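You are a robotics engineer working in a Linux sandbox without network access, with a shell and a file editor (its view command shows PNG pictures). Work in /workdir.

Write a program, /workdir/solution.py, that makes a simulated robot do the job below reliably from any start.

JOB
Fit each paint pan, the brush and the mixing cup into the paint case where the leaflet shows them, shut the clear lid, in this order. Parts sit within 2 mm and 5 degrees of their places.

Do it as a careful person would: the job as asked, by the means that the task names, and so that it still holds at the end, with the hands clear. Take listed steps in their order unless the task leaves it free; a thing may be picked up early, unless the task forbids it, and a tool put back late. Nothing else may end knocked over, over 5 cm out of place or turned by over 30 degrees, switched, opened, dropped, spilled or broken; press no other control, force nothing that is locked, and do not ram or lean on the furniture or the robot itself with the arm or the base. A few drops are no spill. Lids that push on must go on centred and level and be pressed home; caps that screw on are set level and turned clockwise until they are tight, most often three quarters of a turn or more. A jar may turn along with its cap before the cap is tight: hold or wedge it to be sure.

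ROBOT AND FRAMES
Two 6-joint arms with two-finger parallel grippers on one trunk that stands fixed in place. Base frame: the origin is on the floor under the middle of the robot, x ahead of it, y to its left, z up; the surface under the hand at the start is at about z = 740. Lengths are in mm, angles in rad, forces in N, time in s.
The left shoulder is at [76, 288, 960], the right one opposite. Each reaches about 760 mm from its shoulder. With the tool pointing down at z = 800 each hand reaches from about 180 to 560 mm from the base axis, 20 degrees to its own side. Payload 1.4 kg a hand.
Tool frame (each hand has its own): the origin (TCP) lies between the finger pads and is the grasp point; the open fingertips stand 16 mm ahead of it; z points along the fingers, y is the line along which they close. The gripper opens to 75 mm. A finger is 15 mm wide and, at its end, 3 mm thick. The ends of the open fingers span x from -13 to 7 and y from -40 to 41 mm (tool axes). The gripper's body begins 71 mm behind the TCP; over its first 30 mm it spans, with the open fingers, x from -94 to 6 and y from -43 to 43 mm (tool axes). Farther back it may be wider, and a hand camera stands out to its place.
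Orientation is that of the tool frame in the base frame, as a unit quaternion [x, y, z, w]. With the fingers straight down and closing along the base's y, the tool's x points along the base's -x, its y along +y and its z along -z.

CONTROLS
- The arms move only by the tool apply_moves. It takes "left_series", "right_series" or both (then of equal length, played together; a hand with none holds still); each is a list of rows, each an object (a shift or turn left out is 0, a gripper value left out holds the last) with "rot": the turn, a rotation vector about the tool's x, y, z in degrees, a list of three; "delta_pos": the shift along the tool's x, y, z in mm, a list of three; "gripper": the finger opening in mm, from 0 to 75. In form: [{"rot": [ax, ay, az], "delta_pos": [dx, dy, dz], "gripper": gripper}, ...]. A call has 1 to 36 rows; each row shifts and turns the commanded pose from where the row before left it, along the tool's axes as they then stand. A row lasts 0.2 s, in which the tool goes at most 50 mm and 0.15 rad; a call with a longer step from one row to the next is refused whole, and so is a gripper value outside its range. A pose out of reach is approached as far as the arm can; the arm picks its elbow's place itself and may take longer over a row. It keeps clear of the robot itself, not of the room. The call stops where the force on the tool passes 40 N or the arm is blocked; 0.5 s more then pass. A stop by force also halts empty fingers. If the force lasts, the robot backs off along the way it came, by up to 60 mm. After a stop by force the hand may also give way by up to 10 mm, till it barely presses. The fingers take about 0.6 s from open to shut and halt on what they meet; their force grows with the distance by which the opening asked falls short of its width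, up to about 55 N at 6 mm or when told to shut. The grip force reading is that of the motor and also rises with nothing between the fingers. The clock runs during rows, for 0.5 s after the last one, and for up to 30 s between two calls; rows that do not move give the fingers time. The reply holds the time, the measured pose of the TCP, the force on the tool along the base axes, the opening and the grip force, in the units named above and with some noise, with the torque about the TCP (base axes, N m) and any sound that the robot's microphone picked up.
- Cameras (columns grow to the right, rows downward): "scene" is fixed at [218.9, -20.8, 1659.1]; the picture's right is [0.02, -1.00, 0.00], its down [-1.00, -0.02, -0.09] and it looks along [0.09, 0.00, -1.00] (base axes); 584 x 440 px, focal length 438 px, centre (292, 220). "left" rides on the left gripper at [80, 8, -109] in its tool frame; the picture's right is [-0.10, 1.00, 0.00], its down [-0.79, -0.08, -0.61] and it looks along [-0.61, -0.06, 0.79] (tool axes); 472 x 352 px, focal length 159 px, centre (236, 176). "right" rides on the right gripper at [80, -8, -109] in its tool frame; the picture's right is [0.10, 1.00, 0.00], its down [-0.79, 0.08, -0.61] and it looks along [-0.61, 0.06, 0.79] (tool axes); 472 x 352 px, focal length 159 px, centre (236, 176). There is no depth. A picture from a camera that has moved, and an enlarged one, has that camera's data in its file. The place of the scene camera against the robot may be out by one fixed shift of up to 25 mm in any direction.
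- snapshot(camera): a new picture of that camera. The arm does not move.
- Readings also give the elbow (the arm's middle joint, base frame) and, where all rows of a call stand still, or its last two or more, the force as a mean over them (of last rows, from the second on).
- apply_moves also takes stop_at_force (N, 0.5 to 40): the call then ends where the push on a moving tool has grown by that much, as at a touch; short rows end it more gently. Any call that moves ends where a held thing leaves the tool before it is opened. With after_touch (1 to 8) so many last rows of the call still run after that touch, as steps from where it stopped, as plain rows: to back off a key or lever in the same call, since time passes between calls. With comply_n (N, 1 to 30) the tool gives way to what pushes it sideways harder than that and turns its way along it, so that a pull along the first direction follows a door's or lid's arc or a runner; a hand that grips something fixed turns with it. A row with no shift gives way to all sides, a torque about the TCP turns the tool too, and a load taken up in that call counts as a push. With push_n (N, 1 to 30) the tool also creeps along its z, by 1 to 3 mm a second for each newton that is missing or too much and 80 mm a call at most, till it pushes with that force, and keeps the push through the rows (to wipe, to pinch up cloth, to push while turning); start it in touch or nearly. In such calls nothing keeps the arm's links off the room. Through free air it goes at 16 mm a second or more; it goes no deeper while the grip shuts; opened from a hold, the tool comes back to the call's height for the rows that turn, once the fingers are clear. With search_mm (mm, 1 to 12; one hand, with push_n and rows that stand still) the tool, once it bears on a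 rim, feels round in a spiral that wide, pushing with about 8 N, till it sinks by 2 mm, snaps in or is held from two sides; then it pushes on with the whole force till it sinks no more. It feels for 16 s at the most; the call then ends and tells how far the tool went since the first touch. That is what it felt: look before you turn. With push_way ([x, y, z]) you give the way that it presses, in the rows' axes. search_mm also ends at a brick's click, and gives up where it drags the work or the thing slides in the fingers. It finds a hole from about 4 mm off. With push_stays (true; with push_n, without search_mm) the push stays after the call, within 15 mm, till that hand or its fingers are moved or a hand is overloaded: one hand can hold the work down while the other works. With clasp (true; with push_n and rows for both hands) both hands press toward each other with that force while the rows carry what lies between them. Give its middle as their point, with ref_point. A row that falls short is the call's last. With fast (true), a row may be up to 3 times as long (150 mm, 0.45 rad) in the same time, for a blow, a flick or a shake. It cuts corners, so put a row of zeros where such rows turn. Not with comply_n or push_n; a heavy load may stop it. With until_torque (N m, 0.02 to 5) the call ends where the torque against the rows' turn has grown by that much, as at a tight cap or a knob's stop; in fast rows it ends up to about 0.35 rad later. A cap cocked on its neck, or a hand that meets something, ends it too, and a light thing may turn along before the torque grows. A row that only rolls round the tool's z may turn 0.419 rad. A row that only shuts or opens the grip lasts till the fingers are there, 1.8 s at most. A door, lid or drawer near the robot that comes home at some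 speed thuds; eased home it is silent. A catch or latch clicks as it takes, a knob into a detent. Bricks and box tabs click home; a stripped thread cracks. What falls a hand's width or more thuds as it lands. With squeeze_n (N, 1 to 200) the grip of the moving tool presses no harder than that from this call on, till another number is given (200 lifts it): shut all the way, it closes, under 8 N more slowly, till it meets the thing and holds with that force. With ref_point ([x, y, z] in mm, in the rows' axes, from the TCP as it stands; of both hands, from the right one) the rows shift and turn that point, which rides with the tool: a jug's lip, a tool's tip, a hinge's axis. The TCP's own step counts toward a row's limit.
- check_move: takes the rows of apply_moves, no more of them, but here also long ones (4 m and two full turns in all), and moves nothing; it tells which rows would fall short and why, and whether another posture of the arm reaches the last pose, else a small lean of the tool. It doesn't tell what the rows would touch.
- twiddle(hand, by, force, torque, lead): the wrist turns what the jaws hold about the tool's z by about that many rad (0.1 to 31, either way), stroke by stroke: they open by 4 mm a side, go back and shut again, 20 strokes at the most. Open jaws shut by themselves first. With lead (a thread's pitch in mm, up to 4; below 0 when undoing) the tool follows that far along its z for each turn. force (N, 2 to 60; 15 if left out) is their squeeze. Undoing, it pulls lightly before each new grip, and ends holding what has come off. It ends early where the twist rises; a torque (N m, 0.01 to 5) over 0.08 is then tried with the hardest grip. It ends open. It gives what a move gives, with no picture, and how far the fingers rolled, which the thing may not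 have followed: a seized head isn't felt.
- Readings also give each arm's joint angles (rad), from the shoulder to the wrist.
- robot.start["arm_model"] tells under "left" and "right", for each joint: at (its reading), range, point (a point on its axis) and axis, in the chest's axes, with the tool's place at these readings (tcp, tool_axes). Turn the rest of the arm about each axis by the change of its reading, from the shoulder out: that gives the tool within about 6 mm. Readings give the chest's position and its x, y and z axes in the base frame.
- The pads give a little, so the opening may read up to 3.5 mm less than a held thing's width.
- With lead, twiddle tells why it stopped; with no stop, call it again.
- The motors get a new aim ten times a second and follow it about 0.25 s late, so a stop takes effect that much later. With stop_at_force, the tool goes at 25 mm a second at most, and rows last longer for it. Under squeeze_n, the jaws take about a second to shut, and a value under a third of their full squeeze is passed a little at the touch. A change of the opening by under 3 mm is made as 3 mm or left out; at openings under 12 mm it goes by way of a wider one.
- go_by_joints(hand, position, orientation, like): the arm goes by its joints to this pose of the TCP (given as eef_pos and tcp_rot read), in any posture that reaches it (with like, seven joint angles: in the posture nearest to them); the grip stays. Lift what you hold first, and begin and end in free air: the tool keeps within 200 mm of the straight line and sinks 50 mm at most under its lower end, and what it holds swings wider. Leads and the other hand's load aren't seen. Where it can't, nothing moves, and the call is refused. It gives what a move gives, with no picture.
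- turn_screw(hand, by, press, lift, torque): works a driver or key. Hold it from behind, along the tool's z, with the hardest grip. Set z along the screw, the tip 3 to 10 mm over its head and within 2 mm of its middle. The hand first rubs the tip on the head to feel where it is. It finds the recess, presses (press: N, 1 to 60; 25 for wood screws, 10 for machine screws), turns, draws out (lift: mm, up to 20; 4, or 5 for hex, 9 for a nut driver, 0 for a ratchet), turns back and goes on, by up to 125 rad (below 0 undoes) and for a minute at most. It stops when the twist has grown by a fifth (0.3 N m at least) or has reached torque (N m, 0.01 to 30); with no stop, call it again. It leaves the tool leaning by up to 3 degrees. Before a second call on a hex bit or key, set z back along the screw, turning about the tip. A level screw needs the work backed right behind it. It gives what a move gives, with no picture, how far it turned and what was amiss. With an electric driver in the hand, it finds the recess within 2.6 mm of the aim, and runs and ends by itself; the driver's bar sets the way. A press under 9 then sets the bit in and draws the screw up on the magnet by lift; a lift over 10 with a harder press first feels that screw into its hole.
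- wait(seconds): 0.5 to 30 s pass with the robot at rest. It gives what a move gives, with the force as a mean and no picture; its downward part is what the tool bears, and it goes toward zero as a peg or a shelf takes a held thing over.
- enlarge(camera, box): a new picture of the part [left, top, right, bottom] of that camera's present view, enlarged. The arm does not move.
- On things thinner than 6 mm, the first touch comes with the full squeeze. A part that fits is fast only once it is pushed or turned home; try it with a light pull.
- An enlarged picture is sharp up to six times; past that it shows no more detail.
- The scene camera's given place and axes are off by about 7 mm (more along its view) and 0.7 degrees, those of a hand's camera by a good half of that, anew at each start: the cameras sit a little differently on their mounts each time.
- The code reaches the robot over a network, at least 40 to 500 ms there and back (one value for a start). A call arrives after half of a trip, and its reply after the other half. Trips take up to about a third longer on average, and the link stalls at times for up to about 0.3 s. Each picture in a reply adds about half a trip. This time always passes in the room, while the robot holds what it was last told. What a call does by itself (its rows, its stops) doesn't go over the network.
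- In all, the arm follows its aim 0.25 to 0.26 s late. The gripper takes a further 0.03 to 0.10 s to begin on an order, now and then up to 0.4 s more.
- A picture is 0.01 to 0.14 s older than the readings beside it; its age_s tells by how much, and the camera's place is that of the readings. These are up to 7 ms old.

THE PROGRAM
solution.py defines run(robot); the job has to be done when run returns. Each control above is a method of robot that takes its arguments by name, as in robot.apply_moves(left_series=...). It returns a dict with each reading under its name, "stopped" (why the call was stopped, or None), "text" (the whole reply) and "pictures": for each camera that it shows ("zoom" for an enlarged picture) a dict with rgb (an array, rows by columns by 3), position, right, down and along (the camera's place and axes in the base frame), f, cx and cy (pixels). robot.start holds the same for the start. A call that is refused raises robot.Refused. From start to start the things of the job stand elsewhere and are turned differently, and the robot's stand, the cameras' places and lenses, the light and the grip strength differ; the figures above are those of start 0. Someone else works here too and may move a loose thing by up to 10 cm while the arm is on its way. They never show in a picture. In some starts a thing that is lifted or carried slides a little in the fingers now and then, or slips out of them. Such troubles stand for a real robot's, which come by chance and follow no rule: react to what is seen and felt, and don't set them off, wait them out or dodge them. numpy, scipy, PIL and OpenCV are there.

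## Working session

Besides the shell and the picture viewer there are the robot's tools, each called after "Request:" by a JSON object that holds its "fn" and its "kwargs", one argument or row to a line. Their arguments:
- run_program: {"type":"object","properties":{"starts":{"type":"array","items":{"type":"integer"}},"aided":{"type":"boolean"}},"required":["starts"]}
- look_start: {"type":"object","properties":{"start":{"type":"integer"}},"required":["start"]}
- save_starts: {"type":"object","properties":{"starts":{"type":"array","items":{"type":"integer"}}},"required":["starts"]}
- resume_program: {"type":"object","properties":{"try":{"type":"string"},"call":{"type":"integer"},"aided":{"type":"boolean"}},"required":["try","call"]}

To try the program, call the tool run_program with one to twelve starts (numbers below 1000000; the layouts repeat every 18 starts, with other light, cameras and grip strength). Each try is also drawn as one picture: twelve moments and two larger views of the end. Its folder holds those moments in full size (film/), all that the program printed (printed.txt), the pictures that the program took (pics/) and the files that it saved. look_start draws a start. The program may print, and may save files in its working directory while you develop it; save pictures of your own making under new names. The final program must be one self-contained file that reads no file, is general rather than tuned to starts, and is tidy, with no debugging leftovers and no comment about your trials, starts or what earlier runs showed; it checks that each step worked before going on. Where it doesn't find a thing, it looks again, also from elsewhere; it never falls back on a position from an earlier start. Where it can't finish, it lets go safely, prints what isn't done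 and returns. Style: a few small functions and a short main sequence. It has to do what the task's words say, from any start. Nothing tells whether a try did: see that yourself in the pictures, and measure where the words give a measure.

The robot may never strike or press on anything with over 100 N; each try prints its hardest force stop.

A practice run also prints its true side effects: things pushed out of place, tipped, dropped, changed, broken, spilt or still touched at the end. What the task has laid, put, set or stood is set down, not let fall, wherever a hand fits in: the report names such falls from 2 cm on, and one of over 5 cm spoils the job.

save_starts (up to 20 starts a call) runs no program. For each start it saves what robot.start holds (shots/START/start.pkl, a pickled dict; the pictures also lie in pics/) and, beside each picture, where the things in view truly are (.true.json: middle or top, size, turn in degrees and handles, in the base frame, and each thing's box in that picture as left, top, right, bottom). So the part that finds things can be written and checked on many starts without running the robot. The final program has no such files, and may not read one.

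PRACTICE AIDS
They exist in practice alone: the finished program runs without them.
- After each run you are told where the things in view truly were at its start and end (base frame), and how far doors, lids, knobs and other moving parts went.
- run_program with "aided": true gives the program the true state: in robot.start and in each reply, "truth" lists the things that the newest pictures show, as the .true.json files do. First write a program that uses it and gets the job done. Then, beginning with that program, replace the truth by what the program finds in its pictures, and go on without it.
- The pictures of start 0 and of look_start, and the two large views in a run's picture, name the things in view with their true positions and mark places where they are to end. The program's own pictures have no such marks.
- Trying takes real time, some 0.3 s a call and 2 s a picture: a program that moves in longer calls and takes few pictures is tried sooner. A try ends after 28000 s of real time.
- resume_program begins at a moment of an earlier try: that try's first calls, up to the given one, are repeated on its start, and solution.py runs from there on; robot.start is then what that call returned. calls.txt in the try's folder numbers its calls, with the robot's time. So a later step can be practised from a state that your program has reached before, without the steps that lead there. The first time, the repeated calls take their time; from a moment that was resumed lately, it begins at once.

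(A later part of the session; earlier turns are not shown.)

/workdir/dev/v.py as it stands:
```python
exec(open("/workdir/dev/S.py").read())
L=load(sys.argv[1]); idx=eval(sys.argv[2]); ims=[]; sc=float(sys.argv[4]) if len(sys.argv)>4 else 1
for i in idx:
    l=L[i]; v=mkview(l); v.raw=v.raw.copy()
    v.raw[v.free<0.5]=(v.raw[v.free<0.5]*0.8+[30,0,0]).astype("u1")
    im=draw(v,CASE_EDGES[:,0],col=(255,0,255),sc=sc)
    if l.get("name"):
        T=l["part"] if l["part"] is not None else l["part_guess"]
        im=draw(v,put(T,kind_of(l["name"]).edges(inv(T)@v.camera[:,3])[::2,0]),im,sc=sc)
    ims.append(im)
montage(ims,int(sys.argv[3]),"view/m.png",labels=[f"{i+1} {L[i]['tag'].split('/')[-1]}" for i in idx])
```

```bash
cd /workdir && grep -v "insert want" runs/016_start10/printed.txt | sed 's/| guess.*sh/sh/; s/ F \[.*//' | cut -c1-150 | head -110
```

```text
[12s #3]   fingers left True [-6.41  2.17  2.68]
[12s #3]   cal left True [ 6.73 -1.6   2.69  0.09 -2.58  0.  ]
[48s #8]   fingers right True [-0.77 -1.34  2.66]
[48s #8]   cal right True [  1.28 -10.2   -4.69  -1.16   0.17   0.48]
[82s #12] leaflet [156.9  -2.5 -20.6] yaw -3.5 tilt [0.1 0.3] red orange yellow green blue purple brown black
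[82s #12] MOVE red left w36 o52 lean 0 tip 7.5 [-95. -53. -16.] -> [20. 98. -6.] -90
[104s #14]    sight_loose red [-96.  -52.8 -16.4] yaw 2.8 tilt [ 0.8 -0. ] sh 1.00 op 51.0 true [-95. -53. -16.] yaw -177.0 tilt 0.0
[108s #14]        lower want [-96.  -52.8   7.1] got [-96.7 -52.5   8.1]
[108s #15]    sight_loose red [-96.1 -53.8 -16.2] yaw 2.6 tilt [0.6 0.1] sh 1.00 op 51.0 true [-95. -53. -16.] yaw -177.0 tilt 0.0
[126s #17]    sight_held red [19.2 94.3 17.8] yaw -91.2 tilt [-5.4  9.5] sh 0.96 op 35.6 true [19. 95. 13.] yaw 89.0 tilt 12.0
[130s #17]        lower want [22.8 96.3  1.6] got [21.4 97.5  0.8] yaw -90.4 tilt [-6.7 10.1]
[137s #18]    sight_held red [19.9 98.6 -4. ] yaw -90.0 tilt [-1.8  2. ] sh 1.00 op 35.6 true [20. 98. -6.] yaw 90.0 tilt 4.0
[142s #19]    check_seat red [20.  98.7 -6.6] yaw -89.9 tilt [-0.3 -1.2] sh 1.00 op 44.4 true [20. 98. -7.] yaw 90.0 tilt 0.0
[142s #19] MOVE orange left w36 o48 lean 0 tip 7.5 [ 18. 289. -16.] -> [20. 70. -6.] -90
[154s #21]    sight_loose orange [ 16.2 289.5 -17.3] yaw 31.9 tilt [ 0.9 -0. ] sh 1.00 op 48.4 true [ 19. 285. -16.] yaw -148.0 tilt 0.0
[158s #21]        lower want [ 16.2 289.5   6.2] got [ 16.  289.4   6.3]
[158s #22]    sight_loose orange [ 16.6 288.3 -17.5] yaw 32.0 tilt [ 1.  -0.3] sh 1.00 op 48.4 true [ 19. 285. -16.] yaw -148.0 tilt 0.0
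[174s #24]    sight_held orange [22.6 67.7 20.5] yaw -91.2 tilt [-6.8  9.2] sh 0.94 op 35.6 true [22. 68. 16.] yaw 89.0 tilt 12.0
[177s #24]        lower want [22.8 68.3  1.6] got [22.  67.8  1.9] yaw -90.6 tilt [-6.6  9.9]
[185s #25]    sight_held orange [20.  70.7 -3.5] yaw -89.9 tilt [-2.1  2.1] sh 1.00 op 35.6 true [20. 70. -6.] yaw 90.0 tilt 4.0
[189s #26]    check_seat orange [19.9 70.3 -6.7] yaw -90.4 tilt [-0.  -1.2] sh 1.00 op 44.4 true [20. 70. -7.] yaw 90.0 tilt 0.0
[189s #26] MOVE yellow left w36 o52 lean 12 tip 7.5 [-155. -154.  -16.] -> [20. 42. -6.] -90
[204s #28]    sight_loose yellow [-156.2 -154.1  -14.7] yaw -4.8 tilt [1.2 0.3] sh 1.00 op 52.4 true [-154. -154.  -16.] yaw -5.0 tilt 0.0
[208s #28]        lower want [-159.5 -153.8    9.9] got [-161.3 -155.6   11.2]
[208s #29]    sight_loose yellow [-156.8 -154.3  -14.3] yaw -4.7 tilt [1.4 0.3] sh 1.00 op 52.4 true [-154. -154.  -16.] yaw -5.0 tilt 0.0
[226s #31]    sight_held yellow [21.  40.3 19.7] yaw -91.2 tilt [-6.2  9. ] sh 0.97 op 35.4 true [21. 40. 15.] yaw -91.0 tilt 11.0
[230s #31]        lower want [22.8 40.3  1.6] got [23.3 41.5  1.6] yaw -90.5 tilt [-6.4  9.7]
[237s #32]    sight_held yellow [23.4 42.4  0.6] yaw -89.7 tilt [-2.5  1.5] sh 0.98 op 35.4 true [23. 41. -1.] yaw -90.0 tilt 4.0
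[239s #32]        follow want [23.1 42.5 19.8] got [22.2 43.4 15.4] yaw -89.7 tilt [-2.4  1.2]
[242s #34]    sight_held yellow [21.7 36.7 19. ] yaw -91.2 tilt [-6.3 10.2] sh 1.00 op 35.4 true [20. 37. 14.] yaw -91.0 tilt 13.0
[245s #34]        lower want [22.8 40.3  1.6] got [22.8 40.5  1.5] yaw -90.7 tilt [-6.9 10. ]
[252s #35]    sight_held yellow [22.4 41.6  0.8] yaw -89.6 tilt [-2.6  2. ] sh 1.00 op 35.4 true [22. 40. -1.] yaw -90.0 tilt 4.0
[254s #35]        follow want [22.1 41.7 20. ] got [21.2 42.3 17. ] yaw -89.7 tilt [-2.5  1.7]
[257s #37]    sight_held yellow [21.4 37.3 20.1] yaw -91.3 tilt [-6.3 10.4] sh 0.99 op 35.4 true [20. 37. 16.] yaw -92.0 tilt 13.0
[260s #37]        lower want [22.8 40.3  1.6] got [22.9 40.7  0.6] yaw -90.6 tilt [-6.8  9.9]
[268s #38]    sight_held yellow [23.4 41.4  1.2] yaw -90.3 tilt [-2.2  2.3] sh 0.97 op 35.4 true [23. 40. -1.] yaw -90.0 tilt 5.0
[270s #38]        follow want [23.1 41.6 20.3] got [22.  42.  17.4] yaw -90.3 tilt [-2.1  1.9]
[272s #40]    sight_held yellow [21.6 37.3 20.4] yaw -90.1 tilt [-6.5 10.2] sh 0.98 op 35.4 true [20. 37. 15.] yaw -90.0 tilt 13.0
[276s #40]        lower want [22.8 40.3  1.6] got [22.4 40.7  0.9] yaw -90.7 tilt [-6.6 10. ]
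[283s #41]    sight_held yellow [20.  43.1 -5.2] yaw -90.0 tilt [-1.2  2.3] sh 1.00 op 35.4 true [20. 42. -7.] yaw -90.0 tilt 4.0
[288s #42]    check_seat yellow [20.  42.6 -7. ] yaw -90.1 tilt [-0.2 -1.4] sh 1.00 op 44.4 true [20. 42. -7.] yaw -90.0 tilt 0.0
[288s #42] MOVE green left w36 o52 lean 0 tip 7.5 [-183.  262.  -16.] -> [20. 14. -6.] -90
[297s #44]    sight_loose green [-184.   264.4  -17.5] yaw -26.8 tilt [ 1.1 -0.8] sh 1.00 op 52.4 true [-182.  261.  -16.] yaw -27.0 tilt 0.0
[300s #44]        lower want [-184.   264.4    6. ] got [-186.7  265.4    2.7]
[300s #45]    sight_loose green [-183.3  264.   -17.1] yaw -26.8 tilt [ 1.  -0.9] sh 1.00 op 52.4 true [-182.  261.  -16.] yaw -27.0 tilt 0.0
[304s #45]        lower want [-183.3  264.     6.4] got [-183.6  265.     4.8]
[304s #46]    sight_loose green [-183.6  264.2  -17.3] yaw -26.8 tilt [ 1.1 -0.9] sh 1.00 op 52.4 true [-182.  261.  -16.] yaw -27.0 tilt 0.0
[317s #48]    sight_held green [24.3 10.6 16.2] yaw -90.5 tilt [-7.8  5.8] sh 0.98 op 35.1 true [24.  9. 11.] yaw -91.0 tilt 10.0
[321s #48]        lower want [22.7 12.3  1.6] got [23.  12.6  3.5] yaw -90.4 tilt [-6.9  9.8]
[329s #49]    sight_held green [20.4 14.7 -5.1] yaw -89.7 tilt [-1.6  2.4] sh 1.00 op 35.1 true [21. 14. -7.] yaw -90.0 tilt 4.0
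[334s #50]    check_seat green [20.2 14.6 -6.6] yaw -90.0 tilt [ 0.1 -1.2] sh 1.00 op 44.1 true [21. 14. -7.] yaw -90.0 tilt 0.0
[334s #50] MOVE blue left w36 o52 lean 0 tip 7.5 [-161.  126.  -16.] -> [ 20. -14.  -6.] -90
[349s #52]    sight_loose blue [-160.2  125.7  -16.8] yaw 25.4 tilt [0.7 0.5] sh 1.00 op 52.1 true [-159.  124.  -16.] yaw -154.0 tilt 0.0
[353s #52]        lower want [-160.2  125.7    6.7] got [-162.6  126.2    4.6]
[353s #53]    sight_loose blue None sh 0.00 op 52.1 true [-110.   65.  -16.] yaw -153.0 tilt 0.0
[355s #53] search blue [-160.  126.  -16.]
[359s #55] MOVE blue left w36 o52 lean 0 tip 7.5 [-111.   66.  -16.] -> [ 20. -14.  -6.] -90
[367s #57]    sight_loose blue [-110.8   65.4  -16.2] yaw 26.9 tilt [0.7 0.5] sh 1.00 op 51.1 true [-110.   65.  -16.] yaw -153.0 tilt 0.0
[371s #57]        lower want [-110.8   65.4    7.3] got [-111.5   65.6    7.9]
[371s #58]    sight_loose blue [-110.3   65.   -16.2] yaw 27.0 tilt [0.6 0.5] sh 1.00 op 51.1 true [-110.   65.  -16.] yaw -153.0 tilt 0.0
[388s #60]    sight_held blue [ 24.5 -11.9  24.3] yaw -90.7 tilt [-7.   8.2] sh 0.95 op 35.6 true [ 24. -11.  20.] yaw 89.0 tilt 12.0
[392s #60]        lower want [ 22.7 -15.7   1.6] got [ 22.2 -15.4   0.9] yaw -90.2 tilt [-6.5  9.8]
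[401s #61]    sight_held blue [ 19.9 -13.3  -2.1] yaw -90.0 tilt [-2.1  2.4] sh 1.00 op 35.6 true [ 20. -14.  -4.] yaw 90.0 tilt 4.0
[405s #62]    check_seat blue [ 20.1 -13.3  -6.7] yaw -89.8 tilt [ 0.2 -1. ] sh 1.00 op 44.5 true [ 21. -14.  -7.] yaw 90.0 tilt 0.0
[405s #62] MOVE purple right w36 o52 lean 22 tip 7.5 [ -58. -278.  -16.] -> [ 20. -42.  -6.] 90
[422s #63]   cal right True [ 8.64 -1.14  5.6   0.44 -0.33 -0.22]
[422s #64]    sight_loose purple [ -58.3 -278.8  -15.2] yaw 73.8 tilt [-0.2  1. ] sh 1.00 op 51.0 true [ -58. -278.  -16.] yaw 74.0 tilt 0.0
[426s #64]        lower want [ -59.9 -284.5    9.8] got [ -61.5 -286.3    7.8]
[426s #65]    sight_loose purple [ -57.9 -278.2  -15.6] yaw 73.9 tilt [-0.5  0.5] sh 1.00 op 51.0 true [ -58. -278.  -16.] yaw 74.0 tilt 0.0
[430s #65]        lower want [ -59.6 -284.     9.3] got [ -61.5 -285.2    7.6]
[430s #66]    sight_loose purple [ -57.8 -278.2  -15.7] yaw 73.9 tilt [-0.5  0.5] sh 1.00 op 51.0 true [ -58. -278.  -16.] yaw 74.0 tilt 0.0
[442s #68]    sight_held purple [ 23.9 -43.6  24.7] yaw 89.2 tilt [-7.9 10. ] sh 0.98 op 35.4 true [ 24. -42.  20.] yaw 89.0 tilt 12.0
[446s #68]        lower want [ 22.8 -43.6   1.6] got [ 23.6 -44.2   3.3] yaw 89.2 tilt [-6.6  9.9]
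[453s #69]    sight_held purple [ 20.5 -42.8  -3.4] yaw 89.8 tilt [-2.   2.3] sh 0.97 op 35.4 true [ 20. -42.  -6.] yaw 90.0 tilt 3.0
[457s #70]    check_seat purple [ 20.3 -42.8  -6. ] yaw 90.2 tilt [-0.2  0.6] sh 1.00 op 44.4 true [ 20. -42.  -7.] yaw 90.0 tilt 0.0
[457s #70] MOVE brown right w36 o48 lean 12 tip 7.5 [-175.   26.  -16.] -> [ 20. -70.  -6.] 90
[463s #71]   cal right True [ 0.85 -5.82 -2.69 -0.69  0.15 -0.17]
[463s #72]    sight_loose brown [-175.8   25.3  -14.7] yaw 97.5 tilt [0.2 0.8] sh 1.00 op 48.4 true [-174.   25.  -16.] yaw 98.0 tilt 0.0
[467s #72]        lower want [-175.3   22.     9.9] got [-174.6   21.2   12. ]
[467s #73]    sight_loose brown [-176.1   26.7  -14.3] yaw 97.6 tilt [0.1 0.4] sh 1.00 op 48.4 true [-174.   25.  -16.] yaw 98.0 tilt 0.0
[471s #73]        lower want [-175.7   23.4   10.3] got [-177.4   20.7   10.6]
[471s #74]    sight_loose brown [-176.3   27.1  -14.5] yaw 97.5 tilt [0.  0.3] sh 1.00 op 48.4 true [-174.   25.  -16.] yaw 98.0 tilt 0.0
[474s #74]        lower want [-175.9   23.8   10.1] got [-175.2   24.1   11.3]
[474s #75]    sight_loose brown [-176.4   27.1  -14.3] yaw 97.6 tilt [0.1 0.4] sh 1.00 op 48.4 true [-174.   25.  -16.] yaw 98.0 tilt 0.0
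[483s #77]    sight_held brown [ 20.3 -71.6  20.8] yaw 89.5 tilt [-6.4 10.4] sh 1.00 op 35.1 true [ 20. -70.  16.] yaw 90.0 tilt 11.0
[487s #77]        lower want [ 22.7 -71.6   1.7] got [ 22. -71.   1.] yaw 89.6 tilt [-6.3  9.9]
[494s #78]    sight_held brown [ 22.7 -71.7   0.5] yaw 89.9 tilt [-2.4  3.2] sh 1.00 op 35.1 true [ 23. -71.  -1.] yaw 90.0 tilt 3.0
[496s #78]        follow want [ 22.5 -71.9  20.3] got [ 21.3 -72.6  14.6] yaw 90.2 tilt [-1.9  3.4]
[498s #80]    sight_held brown [ 24.7 -75.4  20.7] yaw 89.3 tilt [-6.7  9.8] sh 1.00 op 35.1 true [ 24. -73.  16.] yaw 90.0 tilt 11.0
[502s #80]        lower want [ 22.7 -71.6   1.7] got [ 23.9 -70.4   1.6] yaw 89.4 tilt [-6.9  9.7]
[509s #81]    sight_held brown [ 23.  -70.7   0.6] yaw 90.0 tilt [-2.5  3.1] sh 1.00 op 35.1 true [ 23. -70.  -1.] yaw 90.0 tilt 3.0
[512s #81]        follow want [ 22.9 -70.7  20.5] got [ 21.2 -71.9  14.5] yaw 90.3 tilt [-2.   3.3]
[514s #83]    sight_held brown [ 24.6 -74.6  18.9] yaw 89.2 tilt [-6.5  9.7] sh 1.00 op 35.1 true [ 24. -72.  14.] yaw 90.0 tilt 10.0
[517s #83]        lower want [ 22.7 -71.6   1.7] got [ 23.6 -71.8   1. ] yaw 89.2 tilt [-6.6  9.8]
[524s #84]    sight_held brown [ 22.5 -70.7   0.7] yaw 89.9 tilt [-2.4  3.2] sh 1.00 op 35.1 true [ 23. -70.  -1.] yaw 90.0 tilt 3.0
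[526s #84]        follow want [ 22.4 -70.7  20.7] got [ 20.6 -71.8  13.9] yaw 90.4 tilt [-1.7  3.5]
[528s #86]    sight_held brown [ 24.3 -72.7  21.4] yaw 89.1 tilt [-6.8  9.8] sh 1.00 op 35.1 true [ 24. -71.  16.] yaw 89.0 tilt 11.0
[532s #86]        lower want [ 22.7 -71.6   1.7] got [ 23.5 -71.7   1. ] yaw 89.5 tilt [-6.6  9.9]
[539s #87]    sight_held brown [ 23.3 -71.4   0.3] yaw 90.0 tilt [-2.8  3.1] sh 1.00 op 35.1 true [ 23. -71.  -2.] yaw 90.0 tilt 3.0
[541s #87]        follow want [ 23.2 -71.4  20.2] got [ 21.8 -72.1  14.3] yaw 90.3 tilt [-2.3  3.2]
[543s #89]    sight_held brown [ 24.5 -74.   19.7] yaw 89.0 tilt [-6.7  9.7] sh 1.00 op 35.1 true [ 24. -72.  15.] yaw 89.0 tilt 11.0
[547s #89]        lower want [ 22.7 -71.6   1.7] got [ 22.3 -72.    0.9] yaw 89.4 tilt [-6.6  9.9]
[554s #90]    sight_held brown [ 20.4 -71.   -5.2] yaw 90.1 tilt [-1.9  3.4] sh 0.98 op 35.1 true [ 21. -70.  -7.] yaw 90.0 tilt 3.0
[559s #91]    check_seat brown [ 19.8 -70.5  -6.2] yaw 90.3 tilt [0.  0.7] sh 1.00 op 44.1 true [ 20. -70.  -7.] yaw 90.0 tilt 0.0
Trying again: the black part can't be gripped where it lies.
[559s #91] search black [ 21. -94. -16.]
Trying again: the black part can't be gripped where it lies.
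[574s #95] search black [219.   3. -16.]
[587s #96]   cal right False [ 0.  0. -0.  0.  0.  0.]
[593s #99] MOVE black left w36 o52 lean 22 tip 7.5 [-85. 182. -16.] -> [ 20. -98.  -6.] -90
```

```bash
cd /workdir && head -48 runs/016_start2/printed.txt | sed 's/ F \[.*//' | cut -c1-170; python dev/v.py runs/016_start2 "[39,40,41]" 3 1.3
```

```text
[16s #3]   fingers left True [-2.6  -5.74  2.68]
[16s #3]   cal left True [ 5.14 10.01 -1.13  2.85 -0.14 -0.38]
[24s #4]   cal left True [-2.53 -2.36 -4.61  0.2   0.83 -0.16]
[46s #8]   fingers right True [ 0.53  0.13 -3.25]
[46s #8]   cal right True [ 7.24 -1.18  3.72  1.43 -1.75  1.58]
[68s #12] leaflet [171.7  -0.4 -16.5] yaw -0.3 tilt [0.1 0.1] red orange yellow green blue purple brown black
[68s #12] search red [90 60  0]
[88s #13]   cal left True [  1.78 -11.9    4.05  -2.2    0.26   0.15]
[96s #16] MOVE red left w36 o52 lean -22 tip 7.5 [-187.   78.  -16.] -> [20. 98. -6.] -90
[108s #18]    sight_loose red [-189.    78.2  -14.6] yaw 27.9 tilt [0.2 0.1] | guess [-187.4   77.7  -16. ] sh 1.00 op 51.2 true [-187.   78.  -16.] yaw 28.0 tilt 0.0
[112s #18]        lower want [-183.7   81.    10.4] got [-183.8   79.8   10. ]
[112s #19]    sight_loose red [-188.9   77.3  -15. ] yaw 27.7 tilt [0.4 0.2] | guess [-189.    78.2  -14.6] sh 1.00 op 51.2 true [-187.   78.  -16.] yaw 28.0 tilt 0.0
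[129s #20]   cal left True [-0.5   5.85 -1.09  0.52  0.27  0.46]
[129s #21]    sight_held red [ 25.4 100.4  21.6] yaw -89.4 tilt [-6.5 11.1] | guess [24.3 99.7 21.3] sh 1.00 op 35.4 true [ 25. 101.  17.] yaw -89.0 tilt 14.0
[133s #21]        lower want [22.8 96.4  1.6] got [24.1 96.   1.5] yaw -90.3 tilt [-6.9 10.1]
[136s #21]        insert want [ 10.  109.5   5.4] got [ 12.9 104.9   5. ] yaw -90.5 tilt [-4.8  7. ]
[138s #21]        insert want [ 14.2 105.3  -2.3] got [  9.4 106.5   2.5] yaw -90.4 tilt [-4.   6.7]
[140s #21]        insert want [18.  99.1 -9.4] got [ 11.6 105.5  -0.5] yaw -90.0 tilt [-0.3  0.1]
[140s #22]    sight_held red [ 12.8 106.5   0.5] yaw -89.8 tilt [-0.6  0.1] | guess [ 12.8 106.7   0.5] sh 1.00 op 35.4 true [ 13. 106.   0.] yaw -90.0 tilt 1.0
[143s #22]        follow want [ 11.9 107.   18.7] got [ 10.1 108.1  15.6] yaw -89.8 tilt [ 0.1 -0.4]
[145s #24]    sight_held red [22.7 95.5 17.9] yaw -90.9 tilt [-6.3  9.7] | guess [22.8 95.6 18. ] sh 1.00 op 35.4 true [22. 97. 14.] yaw -91.0 tilt 12.0
[149s #24]        lower want [22.8 96.4  1.6] got [23.8 95.5  1.9] yaw -90.4 tilt [-6.8 10.2]
[152s #24]        insert want [ 10.1 109.5   5.5] got [18.6 98.6  3.4] yaw -90.7 tilt [-5.9  8.6]
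[154s #24]        insert want [ 14.2 105.2  -2.3] got [19.9 98.3 -2. ] yaw -90.6 tilt [-6.1  8.9]
[157s #24]        insert want [18.4 98.9 -9.2] got [18.3 97.5 -5.7] yaw -90.1 tilt [-1.3  2.4]
[157s #25]    sight_held red [20.2 98.3 -5.2] yaw -90.0 tilt [-1.5  2.6] | guess [20.2 98.3 -5.1] sh 1.00 op 35.4 true [21. 98. -7.] yaw -90.0 tilt 3.0
[162s #26]    check_seat red [19.9 98.1 -6.4] yaw -90.1 tilt [ 1.1 -0.6] | guess [20.  98.  -6.5] sh 1.00 op 44.5 true [21. 97. -7.] yaw -90.0 tilt 0.0
[162s #26] MOVE orange left w36 o52 lean 0 tip 7.5 [-48. 192. -16.] -> [20. 70. -6.] -90
[178s #28]    sight_loose orange None | guess [-47.9 191.9 -16. ] sh 0.30 op 52.5 true [-47. 202. -16.] yaw 79.0 tilt 0.0
[180s #28] MOVE orange left w36 o52 lean 0 tip 7.5 [-48. 203. -16.] -> [20. 70. -6.] -90
[182s #30]    sight_loose orange [-48.5 202.3 -14.4] yaw 78.7 tilt [-0.2  0.5] | guess [-47.8 203.5 -16. ] sh 1.00 op 52.5 true [-47. 202. -16.] yaw 79.0 tilt 0.0
[186s #30]        lower want [-48.5 202.3   9.1] got [-49.9 202.4   8.6]
[186s #31]    sight_loose orange [-47.8 203.3 -13.9] yaw 78.7 tilt [-0.3  0.4] | guess [-48.5 202.3 -14.4] sh 1.00 op 52.5 true [-47. 202. -16.] yaw 79.0 tilt 0.0
[207s #33]    sight_held orange [22.4 74.3 20.7] yaw -89.3 tilt [-5.6  9. ] | guess [22.1 73.6 19.8] sh 1.00 op 35.5 true [22. 75. 17.] yaw -89.0 tilt 11.0
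[211s #33]        lower want [22.8 68.4  1.7] got [24.8 68.2  2.3] yaw -90.4 tilt [-6.7  9.8]
[214s #33]        insert want [ 9.9 81.7 -0.1] got [18.9 71.9  0.5] yaw -90.5 tilt [-5.9  8.4]
[215s #33]        insert want [14.2 77.3 -6.1] got [20.4 70.  -2.5] yaw -90.6 tilt [-6.1  8.8]
[218s #33]        insert want [19.3 70.3 -8.9] got [19.9 70.1 -4.9] yaw -89.9 tilt [-1.6  2.4]
[218s #34]    sight_held orange [19.8 70.6 -4.8] yaw -89.7 tilt [-1.7  1.8] | guess [19.9 70.3 -4.8] sh 1.00 op 35.5 true [20. 70. -6.] yaw -90.0 tilt 3.0
[223s #35]    check_seat orange [20.1 70.5 -7. ] yaw -90.1 tilt [-0.1 -0.9] | guess [20.  70.  -6.5] sh 1.00 op 44.5 true [21. 70. -7.] yaw -90.0 tilt 0.0
[223s #35] MOVE yellow right w36 o52 lean 36 tip 7.5 [  95. -160.  -16.] -> [20. 42. -6.] 90
[238s #36]   cal right True [2.67 2.07 4.1  0.32 0.13 0.04]
[238s #37]    sight_loose yellow [  93.1 -158.1  -16.4] yaw 85.5 tilt [-0.2  0.4] | guess [  95.4 -159.9  -16. ] sh 1.00 op 51.0 true [  94. -159.  -16.] yaw -94.0 tilt 0
[243s #37]        lower want [  92.3 -167.5    8.2] got [  92.  -167.1    8.4]
[243s #38]    sight_loose yellow [  93.  -157.   -16.8] yaw 85.7 tilt [-0.4 -0.2] | guess [  93.1 -158.1  -16.4] sh 1.00 op 51.0 true [  94. -159.  -16.] yaw -94.0 tilt 0
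[247s #38]   route 3 [array([  76., -202.,   46.]), array([ -33., -122.,   47.]), array([20., 35., 46.])] 0.7s
[263s #40]    sight_held yellow [24.4 37.8 21.1] yaw 89.1 tilt [-6.6 10. ] | guess [24.7 37.9 21.1] sh 0.98 op 35.0 true [24. 39. 17.] yaw -91.0 tilt 12.0
[267s #40]        lower want [22.8 40.3  1.7] got [22.  39.4  0.4] yaw 89.1 tilt [-6.5 10.2]
```

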